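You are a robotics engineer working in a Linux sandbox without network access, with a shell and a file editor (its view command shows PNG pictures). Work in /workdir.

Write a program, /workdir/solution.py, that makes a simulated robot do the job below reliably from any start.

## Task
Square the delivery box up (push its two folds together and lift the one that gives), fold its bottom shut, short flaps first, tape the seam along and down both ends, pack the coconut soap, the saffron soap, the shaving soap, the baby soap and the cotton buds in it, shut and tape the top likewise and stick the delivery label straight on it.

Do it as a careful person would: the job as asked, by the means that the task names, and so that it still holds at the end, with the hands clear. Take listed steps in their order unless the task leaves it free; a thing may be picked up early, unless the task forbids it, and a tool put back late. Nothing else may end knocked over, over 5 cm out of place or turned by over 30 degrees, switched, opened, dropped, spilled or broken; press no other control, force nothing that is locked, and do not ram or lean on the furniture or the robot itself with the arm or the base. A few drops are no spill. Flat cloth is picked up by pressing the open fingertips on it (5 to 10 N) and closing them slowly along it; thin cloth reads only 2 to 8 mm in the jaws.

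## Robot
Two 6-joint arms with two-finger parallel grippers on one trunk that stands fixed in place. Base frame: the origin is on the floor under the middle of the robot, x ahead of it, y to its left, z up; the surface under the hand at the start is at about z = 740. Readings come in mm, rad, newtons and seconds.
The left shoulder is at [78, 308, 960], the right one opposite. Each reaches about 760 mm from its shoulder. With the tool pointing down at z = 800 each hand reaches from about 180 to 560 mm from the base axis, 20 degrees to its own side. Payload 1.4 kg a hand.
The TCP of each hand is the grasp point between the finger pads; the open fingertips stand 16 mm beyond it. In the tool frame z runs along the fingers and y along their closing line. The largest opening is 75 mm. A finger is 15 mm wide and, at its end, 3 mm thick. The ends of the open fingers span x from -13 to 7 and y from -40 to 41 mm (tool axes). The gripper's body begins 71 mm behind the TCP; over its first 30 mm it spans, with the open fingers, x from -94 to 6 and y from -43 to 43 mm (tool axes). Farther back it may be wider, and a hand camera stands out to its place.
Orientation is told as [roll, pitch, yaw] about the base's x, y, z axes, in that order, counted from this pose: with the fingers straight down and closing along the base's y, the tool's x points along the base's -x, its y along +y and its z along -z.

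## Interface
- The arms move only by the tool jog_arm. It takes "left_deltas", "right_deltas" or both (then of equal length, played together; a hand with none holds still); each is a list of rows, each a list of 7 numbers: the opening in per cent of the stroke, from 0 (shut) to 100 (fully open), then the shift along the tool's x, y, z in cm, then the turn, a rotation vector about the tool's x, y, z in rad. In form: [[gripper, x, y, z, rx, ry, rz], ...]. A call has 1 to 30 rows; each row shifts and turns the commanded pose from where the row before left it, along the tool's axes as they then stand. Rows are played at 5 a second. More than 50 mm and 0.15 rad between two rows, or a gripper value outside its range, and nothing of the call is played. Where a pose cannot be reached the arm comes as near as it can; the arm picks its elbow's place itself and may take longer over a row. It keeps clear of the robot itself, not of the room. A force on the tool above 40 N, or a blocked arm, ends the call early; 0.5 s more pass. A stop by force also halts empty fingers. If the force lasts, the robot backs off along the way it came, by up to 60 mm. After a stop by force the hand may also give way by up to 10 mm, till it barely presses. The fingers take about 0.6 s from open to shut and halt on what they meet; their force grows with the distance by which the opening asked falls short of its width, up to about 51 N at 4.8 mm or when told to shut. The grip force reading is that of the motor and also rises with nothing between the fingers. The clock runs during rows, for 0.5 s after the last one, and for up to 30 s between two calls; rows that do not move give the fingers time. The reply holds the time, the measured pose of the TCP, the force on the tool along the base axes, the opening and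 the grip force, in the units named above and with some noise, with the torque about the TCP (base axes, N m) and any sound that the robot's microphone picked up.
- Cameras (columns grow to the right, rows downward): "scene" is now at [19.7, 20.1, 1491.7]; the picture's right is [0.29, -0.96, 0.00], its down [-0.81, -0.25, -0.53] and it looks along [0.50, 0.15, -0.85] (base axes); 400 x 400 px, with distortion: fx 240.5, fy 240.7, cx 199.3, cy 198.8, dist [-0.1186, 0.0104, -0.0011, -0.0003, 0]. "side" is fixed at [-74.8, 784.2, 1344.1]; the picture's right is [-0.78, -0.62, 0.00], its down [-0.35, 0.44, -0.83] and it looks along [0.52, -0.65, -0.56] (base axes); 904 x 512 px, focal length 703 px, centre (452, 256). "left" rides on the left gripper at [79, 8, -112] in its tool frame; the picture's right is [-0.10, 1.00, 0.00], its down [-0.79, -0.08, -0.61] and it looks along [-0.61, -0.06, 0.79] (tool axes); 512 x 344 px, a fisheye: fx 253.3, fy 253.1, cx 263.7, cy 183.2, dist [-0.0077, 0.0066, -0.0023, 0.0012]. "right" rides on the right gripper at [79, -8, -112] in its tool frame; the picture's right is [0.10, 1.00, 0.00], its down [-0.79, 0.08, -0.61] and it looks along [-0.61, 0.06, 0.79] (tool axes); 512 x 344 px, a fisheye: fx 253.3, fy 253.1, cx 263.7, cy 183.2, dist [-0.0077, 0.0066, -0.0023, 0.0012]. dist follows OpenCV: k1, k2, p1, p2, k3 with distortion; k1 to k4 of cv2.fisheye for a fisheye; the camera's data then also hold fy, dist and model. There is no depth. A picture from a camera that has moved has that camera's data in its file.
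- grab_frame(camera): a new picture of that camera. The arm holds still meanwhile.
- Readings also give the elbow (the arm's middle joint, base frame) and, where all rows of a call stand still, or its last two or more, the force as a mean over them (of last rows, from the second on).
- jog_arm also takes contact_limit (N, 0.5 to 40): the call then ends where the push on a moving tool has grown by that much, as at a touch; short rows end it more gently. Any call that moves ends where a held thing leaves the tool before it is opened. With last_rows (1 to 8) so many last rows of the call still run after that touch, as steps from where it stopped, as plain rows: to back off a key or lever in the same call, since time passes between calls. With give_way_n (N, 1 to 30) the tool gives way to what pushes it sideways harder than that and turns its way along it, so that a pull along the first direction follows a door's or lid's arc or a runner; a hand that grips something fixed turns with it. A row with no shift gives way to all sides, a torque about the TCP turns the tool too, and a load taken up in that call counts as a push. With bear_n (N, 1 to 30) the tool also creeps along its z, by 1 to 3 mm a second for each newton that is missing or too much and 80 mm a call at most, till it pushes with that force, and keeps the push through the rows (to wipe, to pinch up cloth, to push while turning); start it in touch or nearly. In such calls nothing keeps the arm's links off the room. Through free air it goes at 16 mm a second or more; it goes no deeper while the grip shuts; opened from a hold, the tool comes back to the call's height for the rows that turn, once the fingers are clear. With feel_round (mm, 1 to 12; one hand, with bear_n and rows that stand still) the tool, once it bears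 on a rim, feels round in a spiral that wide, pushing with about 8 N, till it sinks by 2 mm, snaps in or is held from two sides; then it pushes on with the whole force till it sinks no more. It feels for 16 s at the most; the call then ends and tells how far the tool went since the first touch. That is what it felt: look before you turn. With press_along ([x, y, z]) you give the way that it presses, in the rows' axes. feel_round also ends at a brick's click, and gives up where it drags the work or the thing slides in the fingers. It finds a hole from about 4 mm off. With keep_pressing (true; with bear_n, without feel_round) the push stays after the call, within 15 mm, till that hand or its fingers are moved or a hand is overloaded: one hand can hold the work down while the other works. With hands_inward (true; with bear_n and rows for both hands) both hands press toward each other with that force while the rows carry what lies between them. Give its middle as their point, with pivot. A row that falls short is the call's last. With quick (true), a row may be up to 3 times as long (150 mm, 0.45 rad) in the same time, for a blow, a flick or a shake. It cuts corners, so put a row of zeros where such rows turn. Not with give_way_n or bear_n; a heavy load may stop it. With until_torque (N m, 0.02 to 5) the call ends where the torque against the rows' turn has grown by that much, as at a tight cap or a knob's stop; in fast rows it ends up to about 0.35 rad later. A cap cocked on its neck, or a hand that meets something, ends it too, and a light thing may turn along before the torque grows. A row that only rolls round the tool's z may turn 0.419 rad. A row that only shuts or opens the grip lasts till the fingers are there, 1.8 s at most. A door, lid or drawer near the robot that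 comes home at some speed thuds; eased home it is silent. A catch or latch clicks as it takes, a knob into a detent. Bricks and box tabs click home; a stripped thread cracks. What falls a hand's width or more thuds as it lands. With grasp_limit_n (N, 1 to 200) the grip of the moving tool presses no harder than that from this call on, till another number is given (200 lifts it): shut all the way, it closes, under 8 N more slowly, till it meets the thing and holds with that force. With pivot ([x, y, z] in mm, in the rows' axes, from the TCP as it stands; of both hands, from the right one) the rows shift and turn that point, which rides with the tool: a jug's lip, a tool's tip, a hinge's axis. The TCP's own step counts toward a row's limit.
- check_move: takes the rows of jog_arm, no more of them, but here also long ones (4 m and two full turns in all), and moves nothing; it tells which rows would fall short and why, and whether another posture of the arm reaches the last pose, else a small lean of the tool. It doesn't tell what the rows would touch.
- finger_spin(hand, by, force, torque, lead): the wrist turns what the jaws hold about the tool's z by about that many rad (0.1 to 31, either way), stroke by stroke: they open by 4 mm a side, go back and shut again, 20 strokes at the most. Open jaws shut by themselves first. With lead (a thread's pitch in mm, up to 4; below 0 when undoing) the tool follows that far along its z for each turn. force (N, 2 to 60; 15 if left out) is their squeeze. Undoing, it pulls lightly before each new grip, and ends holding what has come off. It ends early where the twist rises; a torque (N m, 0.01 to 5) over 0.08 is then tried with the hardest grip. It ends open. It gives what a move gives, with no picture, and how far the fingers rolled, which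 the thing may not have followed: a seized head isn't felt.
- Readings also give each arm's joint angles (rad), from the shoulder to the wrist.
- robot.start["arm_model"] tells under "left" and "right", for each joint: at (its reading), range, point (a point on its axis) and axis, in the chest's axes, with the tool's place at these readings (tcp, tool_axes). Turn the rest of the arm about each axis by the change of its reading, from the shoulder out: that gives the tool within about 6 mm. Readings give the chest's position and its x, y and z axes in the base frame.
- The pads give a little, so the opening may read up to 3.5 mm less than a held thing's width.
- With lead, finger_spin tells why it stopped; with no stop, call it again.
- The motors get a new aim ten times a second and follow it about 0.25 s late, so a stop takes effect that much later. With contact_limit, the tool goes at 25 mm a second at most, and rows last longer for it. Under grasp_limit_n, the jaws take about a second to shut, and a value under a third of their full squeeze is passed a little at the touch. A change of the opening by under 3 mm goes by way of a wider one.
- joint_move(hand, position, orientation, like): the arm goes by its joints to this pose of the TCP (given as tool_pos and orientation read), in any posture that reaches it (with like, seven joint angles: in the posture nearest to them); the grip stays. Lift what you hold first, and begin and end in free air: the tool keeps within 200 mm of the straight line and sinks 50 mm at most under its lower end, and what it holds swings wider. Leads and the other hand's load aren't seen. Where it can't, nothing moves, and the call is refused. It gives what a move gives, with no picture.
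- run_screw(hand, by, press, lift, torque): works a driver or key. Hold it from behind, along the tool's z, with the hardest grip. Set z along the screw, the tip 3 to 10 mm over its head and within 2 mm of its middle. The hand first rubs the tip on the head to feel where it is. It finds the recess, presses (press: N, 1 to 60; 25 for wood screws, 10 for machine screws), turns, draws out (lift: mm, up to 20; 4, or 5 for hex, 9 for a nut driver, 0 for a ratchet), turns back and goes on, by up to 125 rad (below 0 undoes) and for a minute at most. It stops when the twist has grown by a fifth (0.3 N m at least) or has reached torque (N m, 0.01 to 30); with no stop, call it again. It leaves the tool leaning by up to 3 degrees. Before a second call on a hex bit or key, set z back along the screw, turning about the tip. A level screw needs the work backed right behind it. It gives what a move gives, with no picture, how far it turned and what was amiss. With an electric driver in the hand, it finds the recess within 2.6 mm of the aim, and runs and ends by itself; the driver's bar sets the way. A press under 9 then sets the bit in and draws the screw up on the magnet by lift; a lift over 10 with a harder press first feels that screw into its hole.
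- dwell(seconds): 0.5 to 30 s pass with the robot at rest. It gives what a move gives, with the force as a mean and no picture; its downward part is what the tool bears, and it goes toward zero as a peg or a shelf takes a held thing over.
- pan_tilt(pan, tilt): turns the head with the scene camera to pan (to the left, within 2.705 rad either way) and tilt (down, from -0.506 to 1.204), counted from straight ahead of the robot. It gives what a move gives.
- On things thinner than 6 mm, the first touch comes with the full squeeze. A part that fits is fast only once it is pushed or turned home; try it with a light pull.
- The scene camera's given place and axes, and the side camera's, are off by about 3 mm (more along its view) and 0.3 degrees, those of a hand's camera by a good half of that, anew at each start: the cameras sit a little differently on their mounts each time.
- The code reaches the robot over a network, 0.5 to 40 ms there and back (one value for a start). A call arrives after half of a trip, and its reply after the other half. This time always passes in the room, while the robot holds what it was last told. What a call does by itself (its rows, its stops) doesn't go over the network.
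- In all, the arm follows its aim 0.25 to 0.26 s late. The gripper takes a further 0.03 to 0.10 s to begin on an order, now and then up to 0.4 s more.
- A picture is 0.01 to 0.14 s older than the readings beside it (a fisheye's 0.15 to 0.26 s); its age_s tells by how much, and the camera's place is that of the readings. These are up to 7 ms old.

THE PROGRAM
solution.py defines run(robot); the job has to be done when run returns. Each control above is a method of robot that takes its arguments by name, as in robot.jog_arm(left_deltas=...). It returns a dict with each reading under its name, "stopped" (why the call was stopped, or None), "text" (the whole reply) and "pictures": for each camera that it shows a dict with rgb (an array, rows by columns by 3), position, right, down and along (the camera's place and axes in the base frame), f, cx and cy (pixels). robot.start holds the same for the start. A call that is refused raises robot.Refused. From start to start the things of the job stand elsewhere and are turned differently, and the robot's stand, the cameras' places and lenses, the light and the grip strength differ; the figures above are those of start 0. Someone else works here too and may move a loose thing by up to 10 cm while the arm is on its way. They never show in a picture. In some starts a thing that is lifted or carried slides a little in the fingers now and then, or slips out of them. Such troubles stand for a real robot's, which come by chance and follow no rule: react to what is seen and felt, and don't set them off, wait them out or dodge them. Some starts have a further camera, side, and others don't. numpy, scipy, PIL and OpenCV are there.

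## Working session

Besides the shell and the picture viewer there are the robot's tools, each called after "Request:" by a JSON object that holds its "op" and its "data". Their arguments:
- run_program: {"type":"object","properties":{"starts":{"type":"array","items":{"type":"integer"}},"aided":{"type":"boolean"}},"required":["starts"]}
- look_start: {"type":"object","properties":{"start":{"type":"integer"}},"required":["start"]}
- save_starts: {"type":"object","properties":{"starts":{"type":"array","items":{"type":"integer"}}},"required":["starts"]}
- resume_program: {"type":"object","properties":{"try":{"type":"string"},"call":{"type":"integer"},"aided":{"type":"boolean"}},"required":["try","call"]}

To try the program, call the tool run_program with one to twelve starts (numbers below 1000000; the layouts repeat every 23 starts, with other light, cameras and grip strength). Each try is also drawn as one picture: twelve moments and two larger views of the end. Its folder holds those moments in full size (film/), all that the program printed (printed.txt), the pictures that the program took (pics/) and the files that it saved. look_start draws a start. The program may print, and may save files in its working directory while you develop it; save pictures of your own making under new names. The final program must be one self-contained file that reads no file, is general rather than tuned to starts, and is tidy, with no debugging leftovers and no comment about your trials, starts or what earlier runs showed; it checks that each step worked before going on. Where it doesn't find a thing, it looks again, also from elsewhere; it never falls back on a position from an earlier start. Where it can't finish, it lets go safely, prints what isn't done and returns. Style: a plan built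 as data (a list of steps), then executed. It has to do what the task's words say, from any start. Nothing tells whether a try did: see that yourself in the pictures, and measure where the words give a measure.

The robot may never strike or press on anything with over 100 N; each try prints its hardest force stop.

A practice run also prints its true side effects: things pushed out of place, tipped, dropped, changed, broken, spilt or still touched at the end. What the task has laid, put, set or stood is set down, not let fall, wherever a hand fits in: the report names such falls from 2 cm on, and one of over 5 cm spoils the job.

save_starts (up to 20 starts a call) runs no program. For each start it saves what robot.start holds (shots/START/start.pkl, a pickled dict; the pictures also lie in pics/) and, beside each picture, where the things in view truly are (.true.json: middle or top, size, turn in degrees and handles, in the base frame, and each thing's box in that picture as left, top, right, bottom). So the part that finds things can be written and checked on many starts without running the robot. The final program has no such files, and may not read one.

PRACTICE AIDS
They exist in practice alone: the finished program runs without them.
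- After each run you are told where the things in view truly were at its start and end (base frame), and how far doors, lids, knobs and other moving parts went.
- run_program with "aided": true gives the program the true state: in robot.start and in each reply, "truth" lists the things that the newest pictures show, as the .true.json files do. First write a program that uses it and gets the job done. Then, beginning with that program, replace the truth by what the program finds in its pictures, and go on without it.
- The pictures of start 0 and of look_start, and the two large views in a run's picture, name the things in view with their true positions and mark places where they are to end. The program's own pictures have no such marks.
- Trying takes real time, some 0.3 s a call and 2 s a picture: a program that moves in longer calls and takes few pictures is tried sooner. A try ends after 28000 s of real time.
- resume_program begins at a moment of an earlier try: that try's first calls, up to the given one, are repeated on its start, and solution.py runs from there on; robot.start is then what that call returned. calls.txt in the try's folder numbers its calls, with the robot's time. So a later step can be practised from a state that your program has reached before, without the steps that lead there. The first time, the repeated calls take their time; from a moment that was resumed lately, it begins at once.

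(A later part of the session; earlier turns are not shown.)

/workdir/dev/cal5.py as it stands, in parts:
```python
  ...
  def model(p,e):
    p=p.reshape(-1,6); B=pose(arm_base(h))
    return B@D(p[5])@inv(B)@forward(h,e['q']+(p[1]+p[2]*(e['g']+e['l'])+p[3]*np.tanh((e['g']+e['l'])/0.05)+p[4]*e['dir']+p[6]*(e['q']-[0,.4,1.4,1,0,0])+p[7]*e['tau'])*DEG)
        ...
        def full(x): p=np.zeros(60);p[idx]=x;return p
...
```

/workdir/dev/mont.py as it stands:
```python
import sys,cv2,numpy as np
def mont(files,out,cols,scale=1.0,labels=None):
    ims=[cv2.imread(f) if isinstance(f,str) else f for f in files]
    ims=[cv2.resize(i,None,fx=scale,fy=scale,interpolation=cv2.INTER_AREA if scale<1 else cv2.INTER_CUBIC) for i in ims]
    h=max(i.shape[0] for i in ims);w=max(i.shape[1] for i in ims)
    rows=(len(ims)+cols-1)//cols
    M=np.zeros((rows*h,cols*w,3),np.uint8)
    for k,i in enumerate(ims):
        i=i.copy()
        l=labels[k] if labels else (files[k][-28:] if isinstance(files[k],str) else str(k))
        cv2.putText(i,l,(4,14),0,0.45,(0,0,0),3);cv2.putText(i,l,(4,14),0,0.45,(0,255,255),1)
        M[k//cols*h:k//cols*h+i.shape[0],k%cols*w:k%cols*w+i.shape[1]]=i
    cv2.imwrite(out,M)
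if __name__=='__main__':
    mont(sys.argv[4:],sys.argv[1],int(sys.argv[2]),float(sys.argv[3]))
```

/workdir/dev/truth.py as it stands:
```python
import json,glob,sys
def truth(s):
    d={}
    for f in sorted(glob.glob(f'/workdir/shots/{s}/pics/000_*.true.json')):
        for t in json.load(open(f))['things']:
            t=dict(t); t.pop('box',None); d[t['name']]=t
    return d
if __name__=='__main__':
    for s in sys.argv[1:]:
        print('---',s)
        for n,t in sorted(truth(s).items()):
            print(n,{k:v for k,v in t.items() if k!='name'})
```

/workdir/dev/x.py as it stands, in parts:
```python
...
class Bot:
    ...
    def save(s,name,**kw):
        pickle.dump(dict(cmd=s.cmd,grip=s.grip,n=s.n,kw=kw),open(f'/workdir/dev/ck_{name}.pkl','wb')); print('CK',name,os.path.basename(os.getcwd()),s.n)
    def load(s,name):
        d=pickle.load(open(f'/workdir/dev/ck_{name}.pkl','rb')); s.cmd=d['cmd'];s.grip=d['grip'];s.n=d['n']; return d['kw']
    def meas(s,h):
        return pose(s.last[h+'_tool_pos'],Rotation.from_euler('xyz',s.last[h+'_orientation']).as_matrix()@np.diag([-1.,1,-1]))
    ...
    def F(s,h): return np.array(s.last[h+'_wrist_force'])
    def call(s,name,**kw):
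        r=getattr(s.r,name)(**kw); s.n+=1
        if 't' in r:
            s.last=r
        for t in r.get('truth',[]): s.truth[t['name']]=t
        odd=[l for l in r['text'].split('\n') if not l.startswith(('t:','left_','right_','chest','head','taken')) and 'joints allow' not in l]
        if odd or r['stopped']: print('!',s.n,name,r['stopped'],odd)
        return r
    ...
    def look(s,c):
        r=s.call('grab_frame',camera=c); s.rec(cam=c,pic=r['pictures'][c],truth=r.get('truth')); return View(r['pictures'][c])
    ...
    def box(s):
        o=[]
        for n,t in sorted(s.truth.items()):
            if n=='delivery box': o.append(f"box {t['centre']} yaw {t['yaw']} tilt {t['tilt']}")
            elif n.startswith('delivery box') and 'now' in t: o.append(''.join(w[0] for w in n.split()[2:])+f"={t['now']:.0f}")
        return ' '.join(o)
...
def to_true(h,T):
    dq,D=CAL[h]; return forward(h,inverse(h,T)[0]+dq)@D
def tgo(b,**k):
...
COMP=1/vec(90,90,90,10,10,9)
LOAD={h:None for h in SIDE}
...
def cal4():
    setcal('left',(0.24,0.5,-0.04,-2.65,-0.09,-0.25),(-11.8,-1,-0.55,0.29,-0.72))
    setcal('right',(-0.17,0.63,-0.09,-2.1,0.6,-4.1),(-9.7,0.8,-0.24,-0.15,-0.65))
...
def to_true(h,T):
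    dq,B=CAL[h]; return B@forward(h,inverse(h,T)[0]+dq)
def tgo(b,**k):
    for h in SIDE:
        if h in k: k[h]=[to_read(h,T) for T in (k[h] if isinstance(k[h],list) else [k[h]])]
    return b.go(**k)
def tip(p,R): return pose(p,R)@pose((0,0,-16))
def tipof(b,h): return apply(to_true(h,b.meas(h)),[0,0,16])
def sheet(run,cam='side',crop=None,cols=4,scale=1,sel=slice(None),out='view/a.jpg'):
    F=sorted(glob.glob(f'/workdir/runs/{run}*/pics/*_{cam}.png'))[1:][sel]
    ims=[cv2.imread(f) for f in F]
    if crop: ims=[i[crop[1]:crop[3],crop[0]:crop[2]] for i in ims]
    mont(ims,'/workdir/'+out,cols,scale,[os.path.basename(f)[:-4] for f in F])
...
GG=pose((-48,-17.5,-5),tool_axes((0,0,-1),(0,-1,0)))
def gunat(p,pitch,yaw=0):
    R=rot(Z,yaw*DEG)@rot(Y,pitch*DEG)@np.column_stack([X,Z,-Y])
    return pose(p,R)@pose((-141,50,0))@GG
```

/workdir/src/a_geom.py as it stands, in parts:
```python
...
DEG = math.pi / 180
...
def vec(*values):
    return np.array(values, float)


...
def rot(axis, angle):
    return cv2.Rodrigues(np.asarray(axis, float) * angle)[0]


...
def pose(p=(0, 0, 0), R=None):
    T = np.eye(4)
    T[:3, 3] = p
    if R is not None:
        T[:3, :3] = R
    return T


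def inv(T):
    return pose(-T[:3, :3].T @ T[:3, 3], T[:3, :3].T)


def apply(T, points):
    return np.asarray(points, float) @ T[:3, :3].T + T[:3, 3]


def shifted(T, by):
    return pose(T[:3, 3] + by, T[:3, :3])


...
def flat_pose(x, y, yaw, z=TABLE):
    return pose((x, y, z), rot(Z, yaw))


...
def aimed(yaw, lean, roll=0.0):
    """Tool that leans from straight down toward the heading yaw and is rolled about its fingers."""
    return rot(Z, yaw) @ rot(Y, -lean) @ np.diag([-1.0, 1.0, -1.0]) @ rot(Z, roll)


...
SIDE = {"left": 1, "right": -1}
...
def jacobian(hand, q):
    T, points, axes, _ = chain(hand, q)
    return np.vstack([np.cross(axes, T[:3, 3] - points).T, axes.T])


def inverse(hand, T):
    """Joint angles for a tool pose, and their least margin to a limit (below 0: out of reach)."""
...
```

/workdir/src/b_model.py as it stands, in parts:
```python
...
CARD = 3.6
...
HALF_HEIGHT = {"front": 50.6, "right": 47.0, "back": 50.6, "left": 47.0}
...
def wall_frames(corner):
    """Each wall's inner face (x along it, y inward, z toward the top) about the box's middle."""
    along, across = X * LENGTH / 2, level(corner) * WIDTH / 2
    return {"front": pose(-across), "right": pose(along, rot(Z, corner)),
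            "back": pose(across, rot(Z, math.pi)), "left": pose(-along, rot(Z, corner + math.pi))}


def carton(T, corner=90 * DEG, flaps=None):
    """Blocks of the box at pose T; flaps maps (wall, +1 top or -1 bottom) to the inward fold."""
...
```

View /workdir/view/a.jpg

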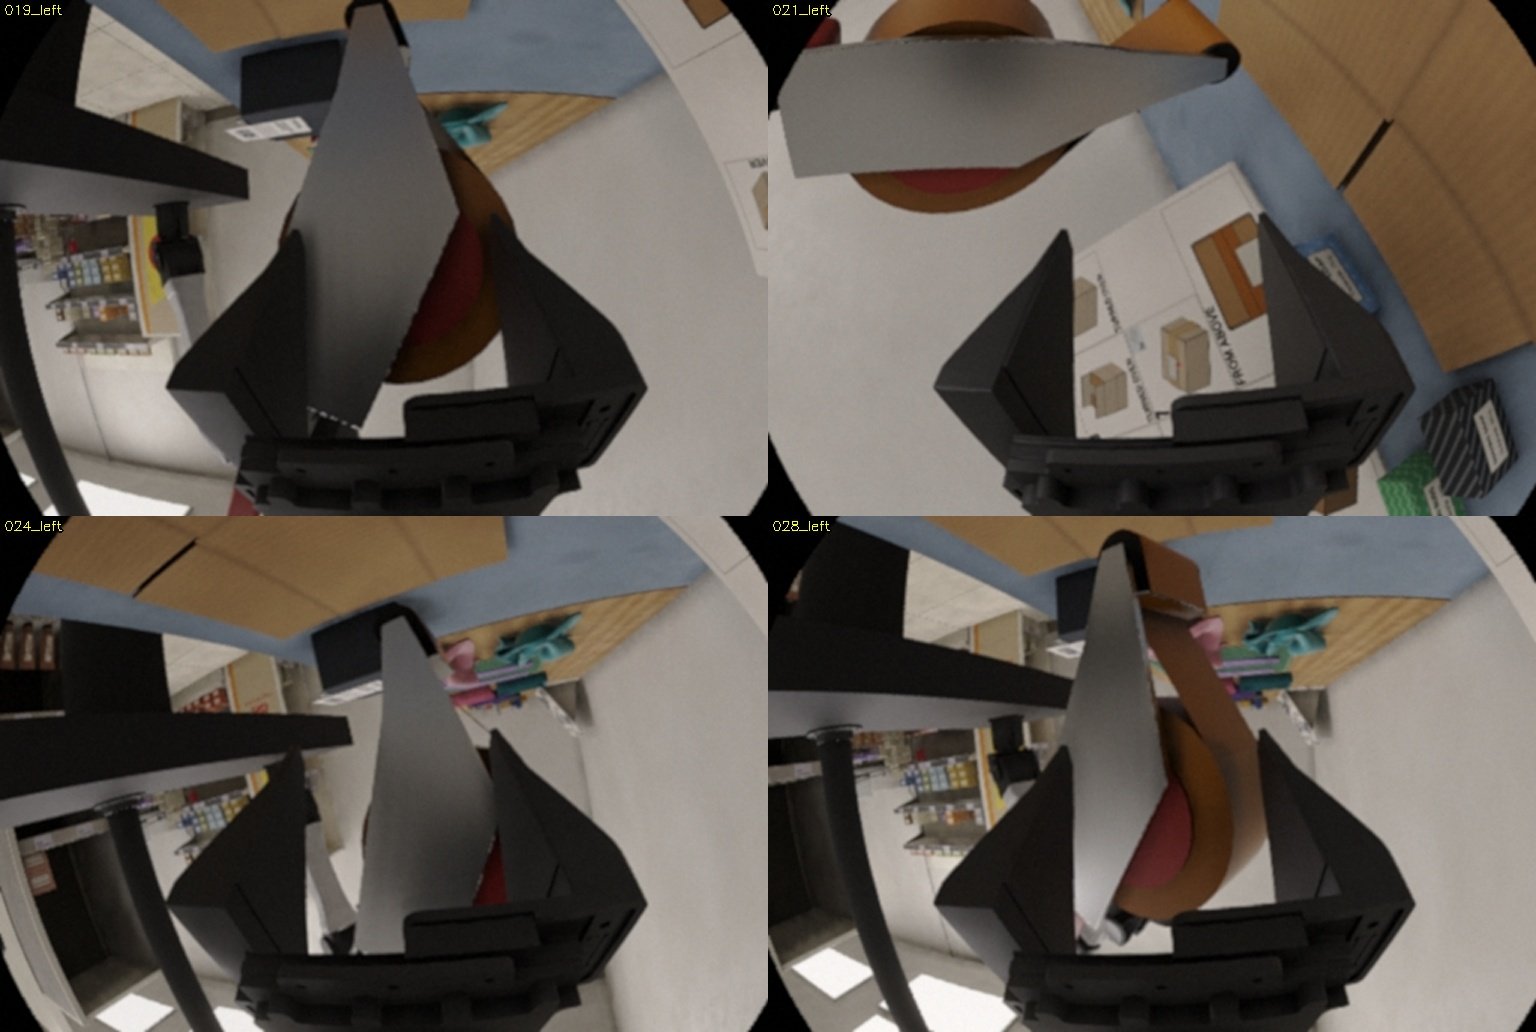

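View /workdir/view/b.jpg

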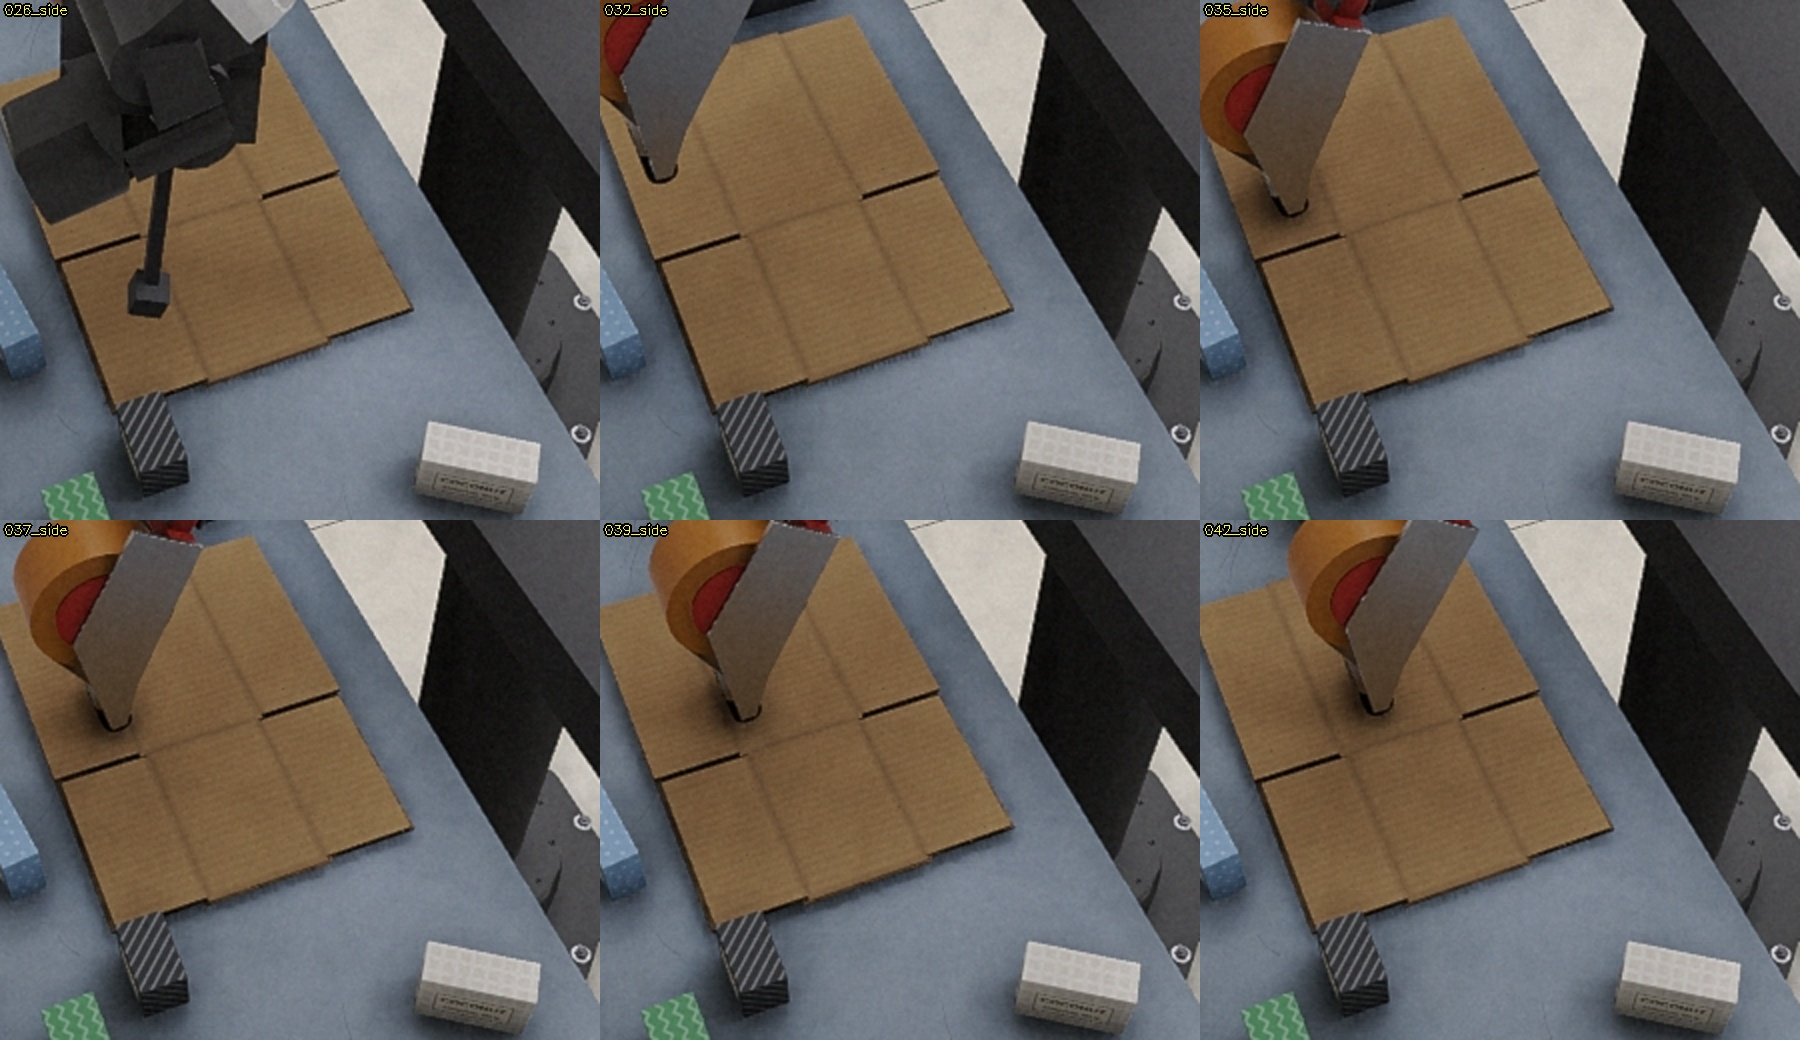

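```bash
cd /workdir && cat > solution.py <<'E'
import sys; sys.path.insert(0,'/workdir/dev')
from x import *
def run(robot):
    b=Bot(robot); cal4(); b.load('gun2')
    LOAD['right']=(3.86,vec(81,-21,-3))
    def st():
        b.look('side'); T=to_true('right',b.meas('right'))@inv(GG); g=b.truth['red tape gun']
        print(b.n,apply(T,[141,-50,0]),round(math.atan2(-T[2,0],T[0,0])/DEG),b.F('right'),b.box()[:36],g['centre'],g['yaw'],g['tilt'],[t for n,t in b.truth.items() if 'tape' in n and 'gun' not in n])
    def P(x,y,f,p=60): return (gunat((x,y,765),p),-Z*f,vec(189,32,0))
    tgo(b,right=gunat((480,100,790),60)); st()
    tgo(b,step=5,right=[P(480,100,0),P(480,100,6)]); st()
    for x in (450,400):
        tgo(b,step=5,right=[P(x,100,6)]); st()
    b.save('gun4')
    for p in (100,130,145,155):
        tgo(b,step=8,right=[P(400,100,3,p-10),P(400,100,3,p)]); st()
    tgo(b,right=gunat((380,100,800),130),step=8); st()
E
```

```text
(no output)
```

Request:
{"op": "resume_program", "data": {"try": "011_start4", "call": 12, "aided": true}}

```text
start 4: the program ran to its end; ended at 52 s after 18 calls; force stops 0; side effects: order gun is still touched; picture: runs/012_start4/film.png
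truly, at the start (base frame, mm): delivery box middle [410.0, 200.0, 742.0], turned -90.0 degrees; coconut soap middle [316.0, 441.0, 766.0], turned 145.0 degrees; delivery box inside top [365.0, 200.0, 813.0], turned -90.0 degrees; saffron soap middle [543.0, 493.0, 766.0], turned 148.0 degrees; shaving soap middle [514.0, 339.0, 760.0], turned 90.0 degrees; baby soap middle [582.0, 207.0, 764.0], turned 98.0 degrees; cotton buds middle [578.0, 395.0, 762.0], turned -89.0 degrees; delivery label middle [313.0, -135.0, 815.0], turned -90.0 degrees; delivery box back bottom flap middle [324.0, 60.0, 751.0], turned to 0.0 degrees (shut 90.0, open 0.0); label feeder middle [351.0, -135.0, 777.0], turned -90.0 degrees; delivery box back wall middle [410.0, 60.0, 751.0], turned to 178.0 degrees (shut 90.0, open 0.0); delivery box front bottom flap middle [324.0, 200.0, 742.0], turned to 0.0 degrees (shut 90.0, open 0.0); delivery box left bottom flap middle [328.0, 230.0, 748.0], turned to 0.0 degrees (shut 90.0, open 0.0); delivery box back top flap middle [496.0, 60.0, 751.0], turned to 0.0 degrees (shut 90.0, open 0.0); delivery box left wall middle [410.0, 230.0, 748.0], turned to 2.0 degrees (shut 90.0, open 0.0); display hook middle [352.0, 542.0, 751.0], turned -87.0 degrees
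truly, at the end (base frame, mm): delivery box middle [410.0, 200.0, 742.0], turned -90.0 degrees; coconut soap middle [316.0, 441.0, 766.0], turned 145.0 degrees; delivery box inside top [365.0, 200.0, 813.0], turned -90.0 degrees; saffron soap middle [543.0, 493.0, 766.0], turned 148.0 degrees; shaving soap middle [514.0, 339.0, 760.0], turned 90.0 degrees; baby soap middle [582.0, 207.0, 764.0], turned 98.0 degrees; cotton buds middle [578.0, 395.0, 762.0], turned -89.0 degrees; delivery label middle [313.0, -135.0, 815.0], turned -90.0 degrees; red tape gun middle [508.0, 101.0, 864.0], turned 179.0 degrees; delivery box back top flap middle [496.0, 60.0, 750.0], turned to 0.5 degrees (shut 90.0, open 0.0); delivery box front top flap middle [496.0, 200.0, 742.0], turned to 0.1 degrees (shut 90.0, open 0.0); delivery box back wall middle [410.0, 60.0, 751.0], turned to 178.0 degrees (shut 90.0, open 0.0); delivery box left top flap middle [492.0, 230.0, 748.0], turned to 0.0 degrees (shut 90.0, open 0.0); delivery box left wall middle [410.0, 230.0, 748.0], turned to 2.0 degrees (shut 90.0, open 0.0); delivery box leaflet middle [739.0, 245.0, 873.0], turned -90.0 degrees; delivery box back bottom flap middle [324.0, 60.0, 751.0], turned to 0.0 degrees (shut 90.0, open 0.0)
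truly, parts that move: delivery box back bottom flap turns from 90 (shut) to 0 (open) degrees: 0 at the start, 0 to 0 on the way, 0 at the end; delivery box back wall turns from 90 (shut) to 0 (open) degrees: 178 at the start, 178 to 178 on the way, 178 at the end; delivery box front bottom flap turns from 90 (shut) to 0 (open) degrees: 0 at the start, 0 to 0 on the way, 0 at the end; delivery box left bottom flap turns from 90 (shut) to 0 (open) degrees: 0 at the start, 0 to 0 on the way, 0 at the end; delivery box back top flap turns from 90 (shut) to 0 (open) degrees: 0 at the start, 0 to 0.6 on the way, 0.5 at the end; delivery box left wall turns from 90 (shut) to 0 (open) degrees: 2 at the start, 2 to 2 on the way, 2 at the end; delivery box front top flap turns from 90 (shut) to 0 (open) degrees: 0 at the start, 0 to 0.1 on the way, 0.1 at the end; delivery box left top flap turns from 90 (shut) to 0 (open) degrees: 0 at the start, 0 to 0 on the way, 0 at the end
14 [475.64  98.38 784.79] 61 [ 2.9  1.7 -7.1] box [410.0, 200.0, 742.0] yaw -90.0  [450.0, 103.0, 928.0] -1.0 89 []
16 [477.33 100.09 765.  ] 60 [-2.5 -2.   2.8] box [410.0, 200.0, 742.0] yaw -90.0  [452.0, 104.0, 912.0] 1.0 90 []
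18 [455.02  97.67 765.27] 59 [2.8 0.5 0.1] box [410.0, 200.0, 742.0] yaw -90.0  [430.0, 100.0, 912.0] 0.0 90 []
20 [404.25  99.12 765.64] 60 [ 1.6 -0.9 -4.1] box [410.0, 200.0, 742.0] yaw -90.0  [379.0, 102.0, 912.0] 0.0 91 []
CK gun4 012_start4 20
22 [402.92 102.33 765.7 ] 99 [-8.8 -4.7  2.3] box [410.0, 200.0, 742.0] yaw -90.0  [473.0, 106.0, 896.0] 175.0 91 []
24 [399.22 101.34 764.24] 130 [-14.4  -5.7   2.6] box [410.0, 200.0, 742.0] yaw -90.0  [525.0, 106.0, 840.0] 179.0 90 []
UNREACH true right [ 0.4   1.75  0.24 -0.43  1.17  0.98] -0.08147878405507412
UNREACHABLE right [ 0.41  1.73  0.25 -0.43  1.16  1.02] -0.029984334606381252
26 [399.04  99.01 773.75] 142 [-4.8 -1.5  3.4] box [410.0, 200.0, 745.0] yaw -90.0  [546.0, 106.0, 837.0] 178.0 93 []
UNREACH true right [ 0.4   1.75  0.24 -0.43  1.17  0.98] -0.08147878405507412
UNREACH true right [ 0.39  1.82  0.24 -0.49  1.18  1.15] -0.2977084638037206
UNREACHABLE right [ 0.41  1.73  0.25 -0.43  1.16  1.02] -0.029984334606381252
UNREACHABLE right [ 0.4   1.79  0.24 -0.5   1.17  1.19] -0.029985053339906927
28 [405.71 106.78 793.43] 144 [-3.7 -1.5  7.1] box [410.0, 200.0, 745.0] yaw -90.0  [550.0, 99.0, 835.0] 173.0 95 []
30 [378.26  98.31 793.89] 131 [ 4.2  2.4 -5.9] box [410.0, 200.0, 742.0] yaw -90.0  [508.0, 101.0, 864.0] 179.0 90 []
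```

```bash
cd /workdir && python3 - <<'E'
import sys; sys.path.insert(0,'dev')
from x import *
sheet('012','side',crop=(330,120,630,340),cols=3,scale=1.7,out='view/b.jpg')
E
```

```text
(no output)
```

View /workdir/view/b.jpg

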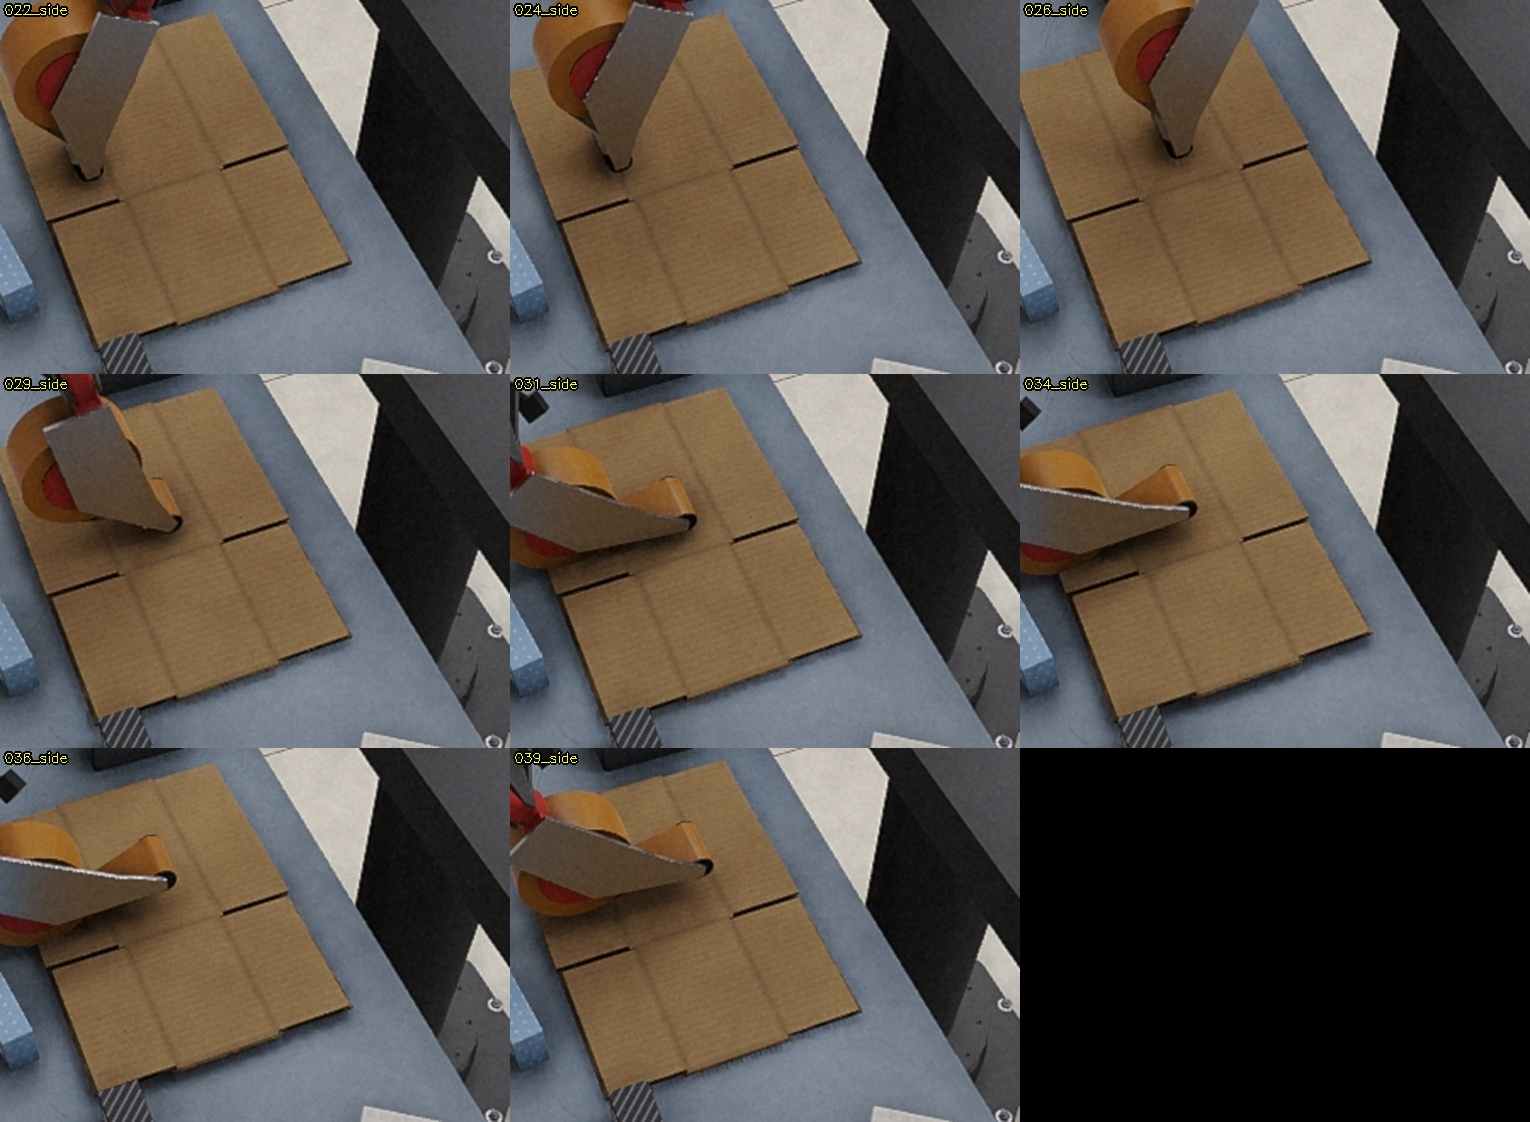

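```bash
cd /workdir
cat > /tmp/p.py <<'E'
import sys; sys.path.insert(0,'/workdir/dev')
from x import *
from truth import truth
L=pickle.load(open('dev/layouts.pkl','rb')); ims=[]
S=0.3
def px(p): return np.int32(np.stack([(620-p[...,1])*S,(900-p[...,0])*S],-1))
def rect(im,x,y,yaw,l,w,c,t=1): cv2.polylines(im,[px(apply(flat_pose(x,y,yaw*DEG),[[l/2,w/2,0],[-l/2,w/2,0],[-l/2,-w/2,0],[l/2,-w/2,0]]))],True,c,t)
for s in range(23):
    im=np.full((260,320,3),255,np.uint8); l=L[s]; t=truth(s)
    for x in range(200,900,100): im[int((900-x)*S),::3]=200
    for y in range(-300,600,100): im[::3,int((620-y)*S)]=200 if y else 80
    im[int(500*S),::3]=80
    rect(im,*l['box'],340,244,(0,100,160)); rect(im,*l['feeder'],120,118,(0,0,0))
    if l['gun']:
        G=flat_pose(*l['gun'][:2],l['gun'][2]*DEG); cv2.circle(im,tuple(map(int,px(apply(G,[38,8,0])))),16,(0,0,255)); rect(im,*apply(G,[-90,-17,0])[:2],l['gun'][2],127,22,(0,0,255))
    for n,o in t.items():
        if 'size' in o and 'centre' in o and (not n.startswith('delivery') or 'leaflet' in n) and 'gun' not in n and 'feeder' not in n: rect(im,*o['centre'][:2],o['yaw'],*o['size'][:2],(0,150,0) if ('soap' in n or 'buds' in n) else (200,0,200))
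    for y in (300,-300): cv2.circle(im,tuple(map(int,px(vec(60,y)))),5,(255,0,0),-1)
    im[0]=0;im[:,0]=0
    ims.append(im)
mont(ims,'view/a.jpg',6)
E
python3 /tmp/p.py
```

```text
(no output)
```

View /workdir/view/a.jpg

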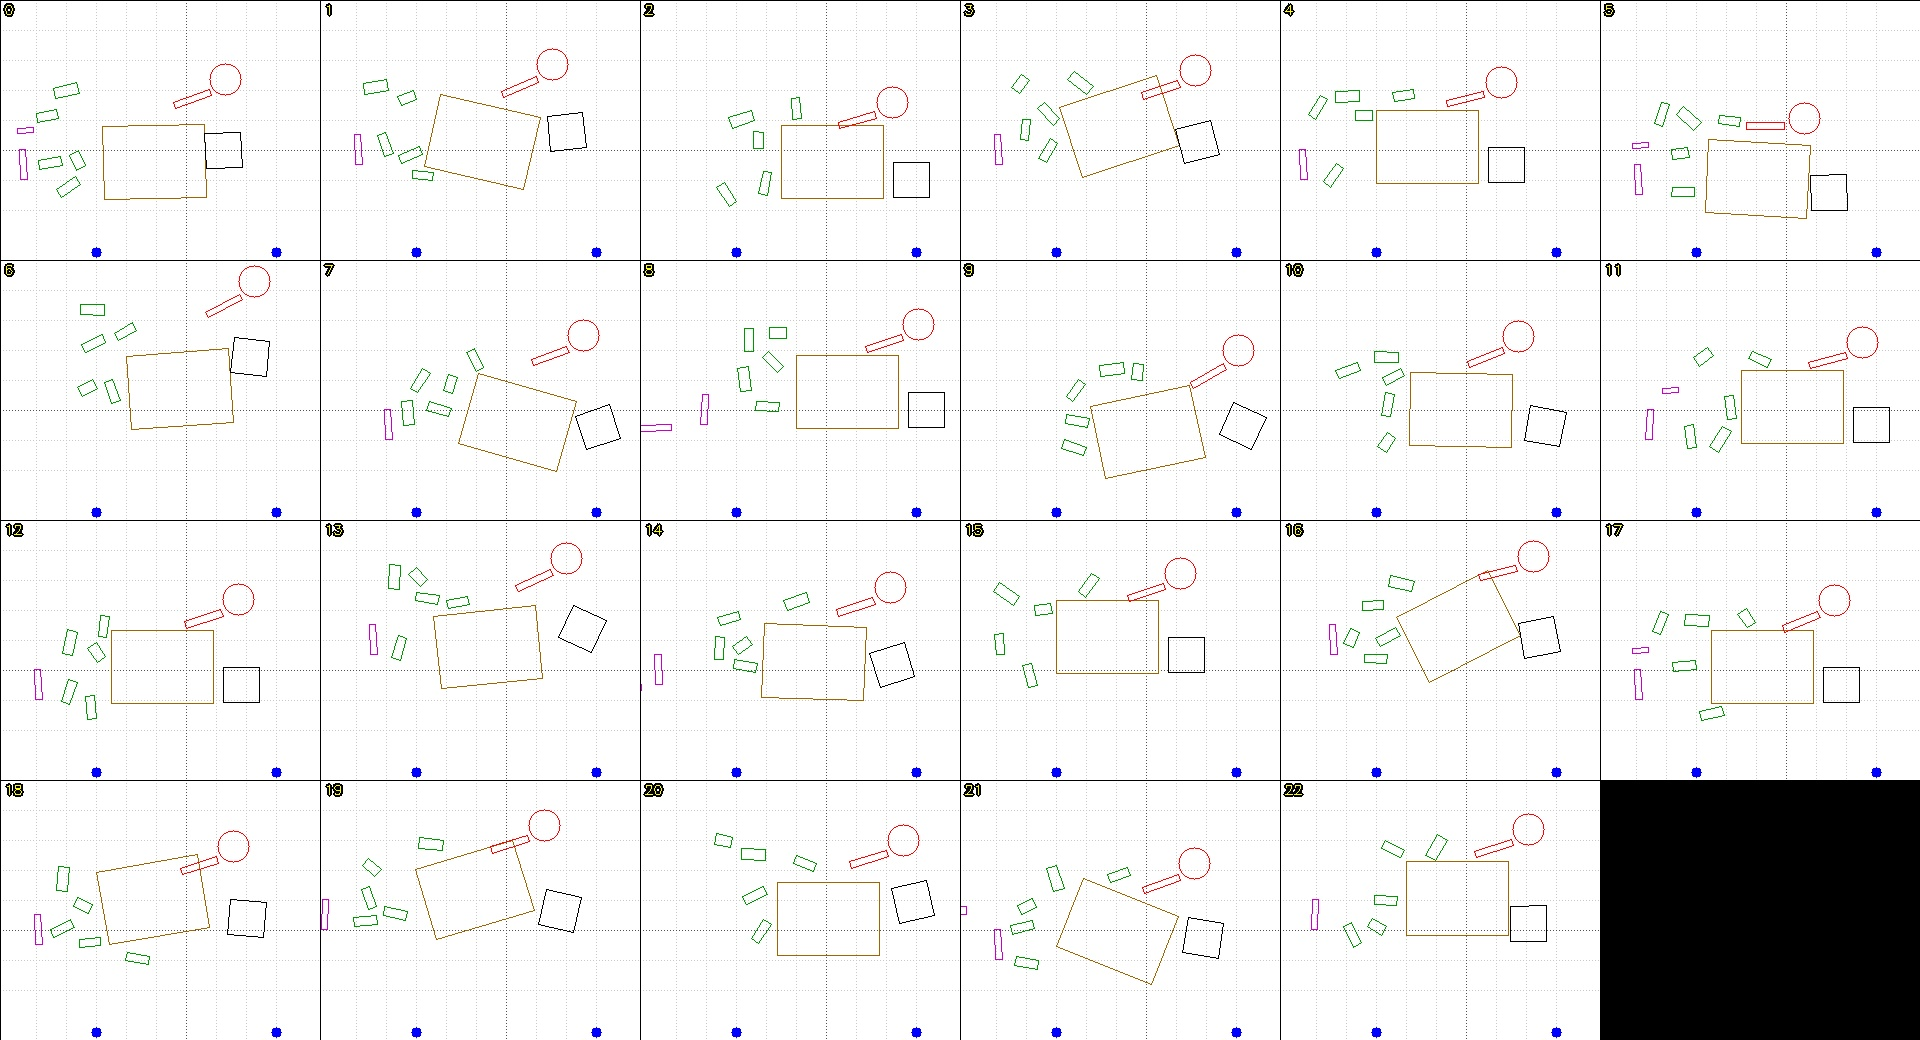

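```bash
cd /workdir && cat >> dev/x.py <<'E'
from b_model import *
def boxstate(things):
    """pose (z toward the bottom), corner, flaps from a truth list"""
    t={o['name'][13:]:o for o in things if o['name'].startswith('delivery box')}
    c=[(180-o['now'] if n.startswith('back') else o['now']) for n,o in t.items() if n.endswith('wall')]
    corner=np.mean(c)*DEG if c else 90*DEG
    fl={(n.split()[0],1 if 'bottom' in n else -1):o['now']*DEG for n,o in t.items() if n.endswith('flap')}
    B=carton(np.eye(4),corner,fl); W=wall_frames(corner); A=[];P=[]
    for n,o in t.items():
        if n=='': A.append(B['front'][0][:3,3]);P.append(o['centre'])
        elif n.endswith('wall'): A.append(B[n.split()[0]][0][:3,3]);P.append(o['centre'])
        elif n.endswith('flap'):
            w=n.split()[0];e=1 if 'bottom' in n else -1
            A.append(apply(W[w],[0,-CARD/2,e*HALF_HEIGHT[w]]));P.append(o['pivot']);A.append(B[w,e][0][:3,3]);P.append(o['centre'])
    if len(A)<4: return None
    A,P=np.array(A),np.array(P); R=Rotation.align_vectors(P-P.mean(0),A-A.mean(0))[0].as_matrix()
    return pose(P.mean(0)-R@A.mean(0),R),corner,fl
def state(b,cams=('side',),say=True):
    b.truth={}
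    for c in cams: b.look(c)
    s=boxstate(b.truth.values())
    if s and say: print(b.n,'box',s[0][:3,3].round(0),'x',s[0][:3,0].round(2),'z',s[0][:3,2].round(2),'c %.1f'%(s[1]/DEG),' '.join(f"{w[0]}{'b' if e>0 else 't'}={a/DEG:.0f}" for (w,e),a in sorted(s[2].items(),key=lambda k:(-k[0][1],k[0][0]))))
    return s
def force(b,h,at=(0,0,12)):
    """push of the tool from the joints' deflection"""
    q=inverse(h,b.meas(h))[0]; tau=(inverse(h,b.cmd[h])[0]-q)/COMP; J=jacobian(h,q); R=b.meas(h)[:3,:3]
    def A(at): return np.array([J.T@np.r_[f,np.cross(R@at,f)]/1000 for f in np.eye(3)]).T
    if LOAD[h]: tau=tau-A(LOAD[h][1])@Z*LOAD[h][0]
    w=1/vec(1,1,1,.15,.15,.15); return np.linalg.lstsq(A(vec(*at))*w[:,None],tau*w,rcond=None)[0].round(1)
E
cat > solution.py <<'E'
import sys; sys.path.insert(0,'/workdir/dev')
from x import *
def run(robot):
    b=Bot(robot); cal4(); b.load('sq')
    c=vec(412,130,740)
    def P(h,out,z,tilt): return tip(c+[0,SIDE[h]*out,z],rot(X,-SIDE[h]*tilt*DEG)@aimed(0,0))
    tgo(b,step=6,left=P('left',178,3,25),right=P('right',176,7,25))
    def at(a,f,down=0):
        half=(140+200*np.cos(a*DEG))/2-1
        return dict(right=(P('right',half,np.interp(a,[2,12],[7,3]),25+max(0,a-20)*0.33),Y*f-Z*down),left=(P('left',half,3+200*np.sin(a*DEG)*(a>3),25+max(0,a-20)*0.25),-Y*f-Z*down))
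    def arc(L,step=6):
        W=[at(*w) for w in L]; tgo(b,step=step,turn=0.04,**{h:[w[h] for w in W] for h in SIDE})
        l,r=tipof(b,'left'),tipof(b,'right'); print(L[-1],l.round(1),r.round(1),force(b,'left'),force(b,'right')); state(b)
    arc([(2.2,0),(2.2,3),(2.2,25)])
    arc([(6,25),(12,22)])
    arc([(20,16),(30,12)])
    arc([(40,10),(50,9,1),(60,8,2),(70,7,2),(80,6,2),(90,5,2)])
    arc([(100,5,3),(110,5,3),(120,5,4)]); b.save('sqL120')
    arc([(120,0,2),(110,0,2),(100,0,2)]);arc([(90,0,1),(80,0,0),(70,0,-1)])
    tgo(b,left=shifted(at(70,0)['left'][0],[0,30,30]),right=shifted(at(70,0)['right'][0],[0,-10,60])); state(b)
    b.call('dwell',seconds=10); state(b); b.save('tube')
E
```

```text
(no output)
```

Request:
{"op": "resume_program", "data": {"try": "006_start4", "call": 13, "aided": true}}

```text
start 4: the program ran to its end; ended at 59 s after 19 calls; force stops 3, the hardest at 40 N; side effects: none; picture: runs/013_start4/film.png
truly, at the start (base frame, mm): delivery box middle [410.0, 200.0, 742.0], turned -90.0 degrees; coconut soap middle [316.0, 441.0, 766.0], turned 145.0 degrees; delivery box inside top [365.0, 200.0, 813.0], turned -90.0 degrees; saffron soap middle [543.0, 493.0, 766.0], turned 148.0 degrees; shaving soap middle [514.0, 339.0, 760.0], turned 90.0 degrees; baby soap middle [582.0, 207.0, 764.0], turned 98.0 degrees; cotton buds middle [578.0, 395.0, 762.0], turned -89.0 degrees; delivery label middle [313.0, -135.0, 815.0], turned -90.0 degrees; delivery box back bottom flap middle [324.0, 60.0, 751.0], turned to 0.0 degrees (shut 90.0, open 0.0); label feeder middle [351.0, -135.0, 777.0], turned -90.0 degrees; delivery box back wall middle [410.0, 60.0, 751.0], turned to 178.0 degrees (shut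 90.0, open 0.0); delivery box front bottom flap middle [324.0, 200.0, 742.0], turned to 0.0 degrees (shut 90.0, open 0.0); delivery box left bottom flap middle [328.0, 230.0, 748.0], turned to 0.0 degrees (shut 90.0, open 0.0); delivery box back top flap middle [496.0, 60.0, 751.0], turned to 0.0 degrees (shut 90.0, open 0.0); delivery box left wall middle [410.0, 230.0, 748.0], turned to 2.0 degrees (shut 90.0, open 0.0); display hook middle [352.0, 542.0, 751.0], turned -87.0 degrees
truly, at the end (base frame, mm): delivery box middle [410.0, 272.0, 771.0], turned -85.0 degrees; coconut soap middle [316.0, 441.0, 766.0], turned 145.0 degrees; delivery box inside top [367.0, 247.0, 840.0], turned -85.0 degrees; saffron soap middle [543.0, 493.0, 766.0], turned 148.0 degrees; shaving soap middle [514.0, 339.0, 760.0], turned 90.0 degrees; baby soap middle [582.0, 207.0, 764.0], turned 98.0 degrees; cotton buds middle [578.0, 395.0, 762.0], turned -89.0 degrees; delivery label middle [313.0, -135.0, 815.0], turned -90.0 degrees; delivery box right wall middle [423.0, 110.0, 768.0], turned to 39.3 degrees (shut 90.0, open 0.0); delivery box right bottom flap middle [341.0, 104.0, 768.0], turned to 0.4 degrees (shut 90.0, open 0.0); delivery box back wall middle [421.0, 141.0, 828.0], turned to 140.7 degrees (shut 90.0, open 0.0); delivery box back bottom flap middle [335.0, 134.0, 828.0], turned to 0.0 degrees (shut 90.0, open 0.0); delivery box left wall middle [407.0, 302.0, 831.0], turned to 39.3 degrees (shut 90.0, open 0.0); delivery box right top flap middle [505.0, 117.0, 768.0], turned to 0.3 degrees (shut 90.0, open 0.0); label feeder middle [351.0, -135.0, 777.0], turned -90.0 degrees; delivery box left top flap middle [489.0, 309.0, 831.0], turned to 0.0 degrees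 (shut 90.0, open 0.0)
truly, parts that move: delivery box back bottom flap turns from 90 (shut) to 0 (open) degrees: 0 at the start, 0 to 0 on the way, 0 at the end; delivery box back wall turns from 90 (shut) to 0 (open) degrees: 178 at the start, 76.9 to 178 on the way, 140.7 at the end; delivery box front bottom flap turns from 90 (shut) to 0 (open) degrees: 0 at the start, 0 to 0 on the way, 0 at the end; delivery box left bottom flap turns from 90 (shut) to 0 (open) degrees: 0 at the start, 0 to 0 on the way, 0 at the end; delivery box back top flap turns from 90 (shut) to 0 (open) degrees: 0 at the start, -0.2 to 0 on the way, -0.2 at the end; delivery box left wall turns from 90 (shut) to 0 (open) degrees: 2 at the start, 2 to 103.1 on the way, 39.3 at the end; delivery box right wall turns from 90 (shut) to 0 (open) degrees: 2 at the start, 2 to 103.1 on the way, 39.3 at the end; delivery box left top flap turns from 90 (shut) to 0 (open) degrees: 0 at the start, 0 to 0 on the way, 0 at the end
 -0.98 -0.21] z [-1.   -0.02 -0.  ] c 12.2 lb=0 rb=-0 bt=0 lt=0
(30, 12) [405.2 278.7 847.6] [417.5 -28.  744.2] [  0.7 -11.2  -1.2] [-0.9 12.6 -0.4]
20 box [409. 126. 796.] x [ 0.02 -0.85 -0.52] z [-1.   -0.02 -0.  ] c 31.3 lb=0 rb=0 lt=0 rt=0
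! 21 jog_arm stopped in row 17 (right hand): the force on the tool passed its limit at 40 N (the readings are from after the stop); the commanded pose is now the measured one ['stops so far: 1, the hardest at 40 N', 'stopped in row 17 (right hand): the force on the tool passed its limit at 40 N (the readings are from after the stop); the commanded pose is now the measured one']
(90, 5, 2) [409.2 217.5 939. ] [415.4  25.9 743.5] [0. 0. 0.] [0. 0. 0.]
22 box [408. 124. 843.] x [ 0.   -0.24 -0.97] z [-1.  0. -0.] c 76.8 lb=0 rb=0 bt=0 lt=0 rt=0
! 23 jog_arm stopped in row 8 (right hand): the force on the tool passed its limit at 40 N (the readings are from after the stop); the commanded pose is now the measured one ['stops so far: 2, the hardest at 40 N', 'stopped in row 8 (right hand): the force on the tool passed its limit at 40 N (the readings are from after the stop); the commanded pose is now the measured one']
(120, 5, 4) [409.6 188.1 944.8] [419.9  39.4 741.6] [0. 0. 0.] [0. 0. 0.]
24 box [411. 115. 845.] x [ 0.   -0.03 -1.  ] z [-1.   -0.03 -0.  ] c 89.0 lb=0 rb=0 bt=0 lt=0 rt=0
CK sqL120 013_start4 24
! 25 jog_arm stopped in row 10 (right hand): the force on the tool passed its limit at 40 N (the readings are from after the stop); the commanded pose is now the measured one ['stops so far: 3, the hardest at 40 N', 'stopped in row 10 (right hand): the force on the tool passed its limit at 40 N (the readings are from after the stop); the commanded pose is now the measured one']
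(100, 0, 2) [411.9 158.1 942.6] [428.5  59.9 742.1] [0. 0. 0.] [0. 0. 0.]
26 box [416. 111. 844.] x [-0.02  0.23 -0.97] z [-0.99 -0.1  -0.01] c 103.1 lb=0 rb=0 bt=-0 lt=0 rt=0
! 27 jog_arm None ['stops so far: 3, the hardest at 40 N']
(70, 0, -1) [411.6 232.3 939.3] [409.2  30.2 744.9] [ 0.1 -1.8 -2.1] [ 0.5 -1.4  0.7]
28 box [415. 140. 841.] x [ 0.01 -0.2  -0.98] z [-1.   -0.06  0.  ] c 78.5 bb=0 lb=0 rb=0 lt=0 rt=0
! 29 jog_arm None ['stops so far: 3, the hardest at 40 N']
30 box [415. 203. 802.] x [ 0.07 -0.93 -0.36] z [-1.   -0.08  0.  ] c 39.6 bb=0 rb=0 lt=0 rt=0
! 31 dwell None ['stops so far: 3, the hardest at 40 N']
32 box [415. 206. 800.] x [ 0.08 -0.95 -0.3 ] z [-1.   -0.08  0.  ] c 39.3 bb=0 rb=0 lt=0 rt=0
CK tube 013_start4 32
```

```bash
cd /workdir && cat > dev/sh.py <<'E'
import sys; sys.path.insert(0,'/workdir/dev')
from x import *
run=sorted(os.listdir('/workdir/runs'))[-1]
a=dict(cam='side',crop=(280,30,680,380),cols=4,scale=1,sel=slice(None),run=run)
for s in sys.argv[1:]:
    k,v=s.split('='); a[k]=v if k in('cam','run','out') else eval(v)
sheet(**a)
E
python3 dev/sh.py
```

```text
(no output)
```

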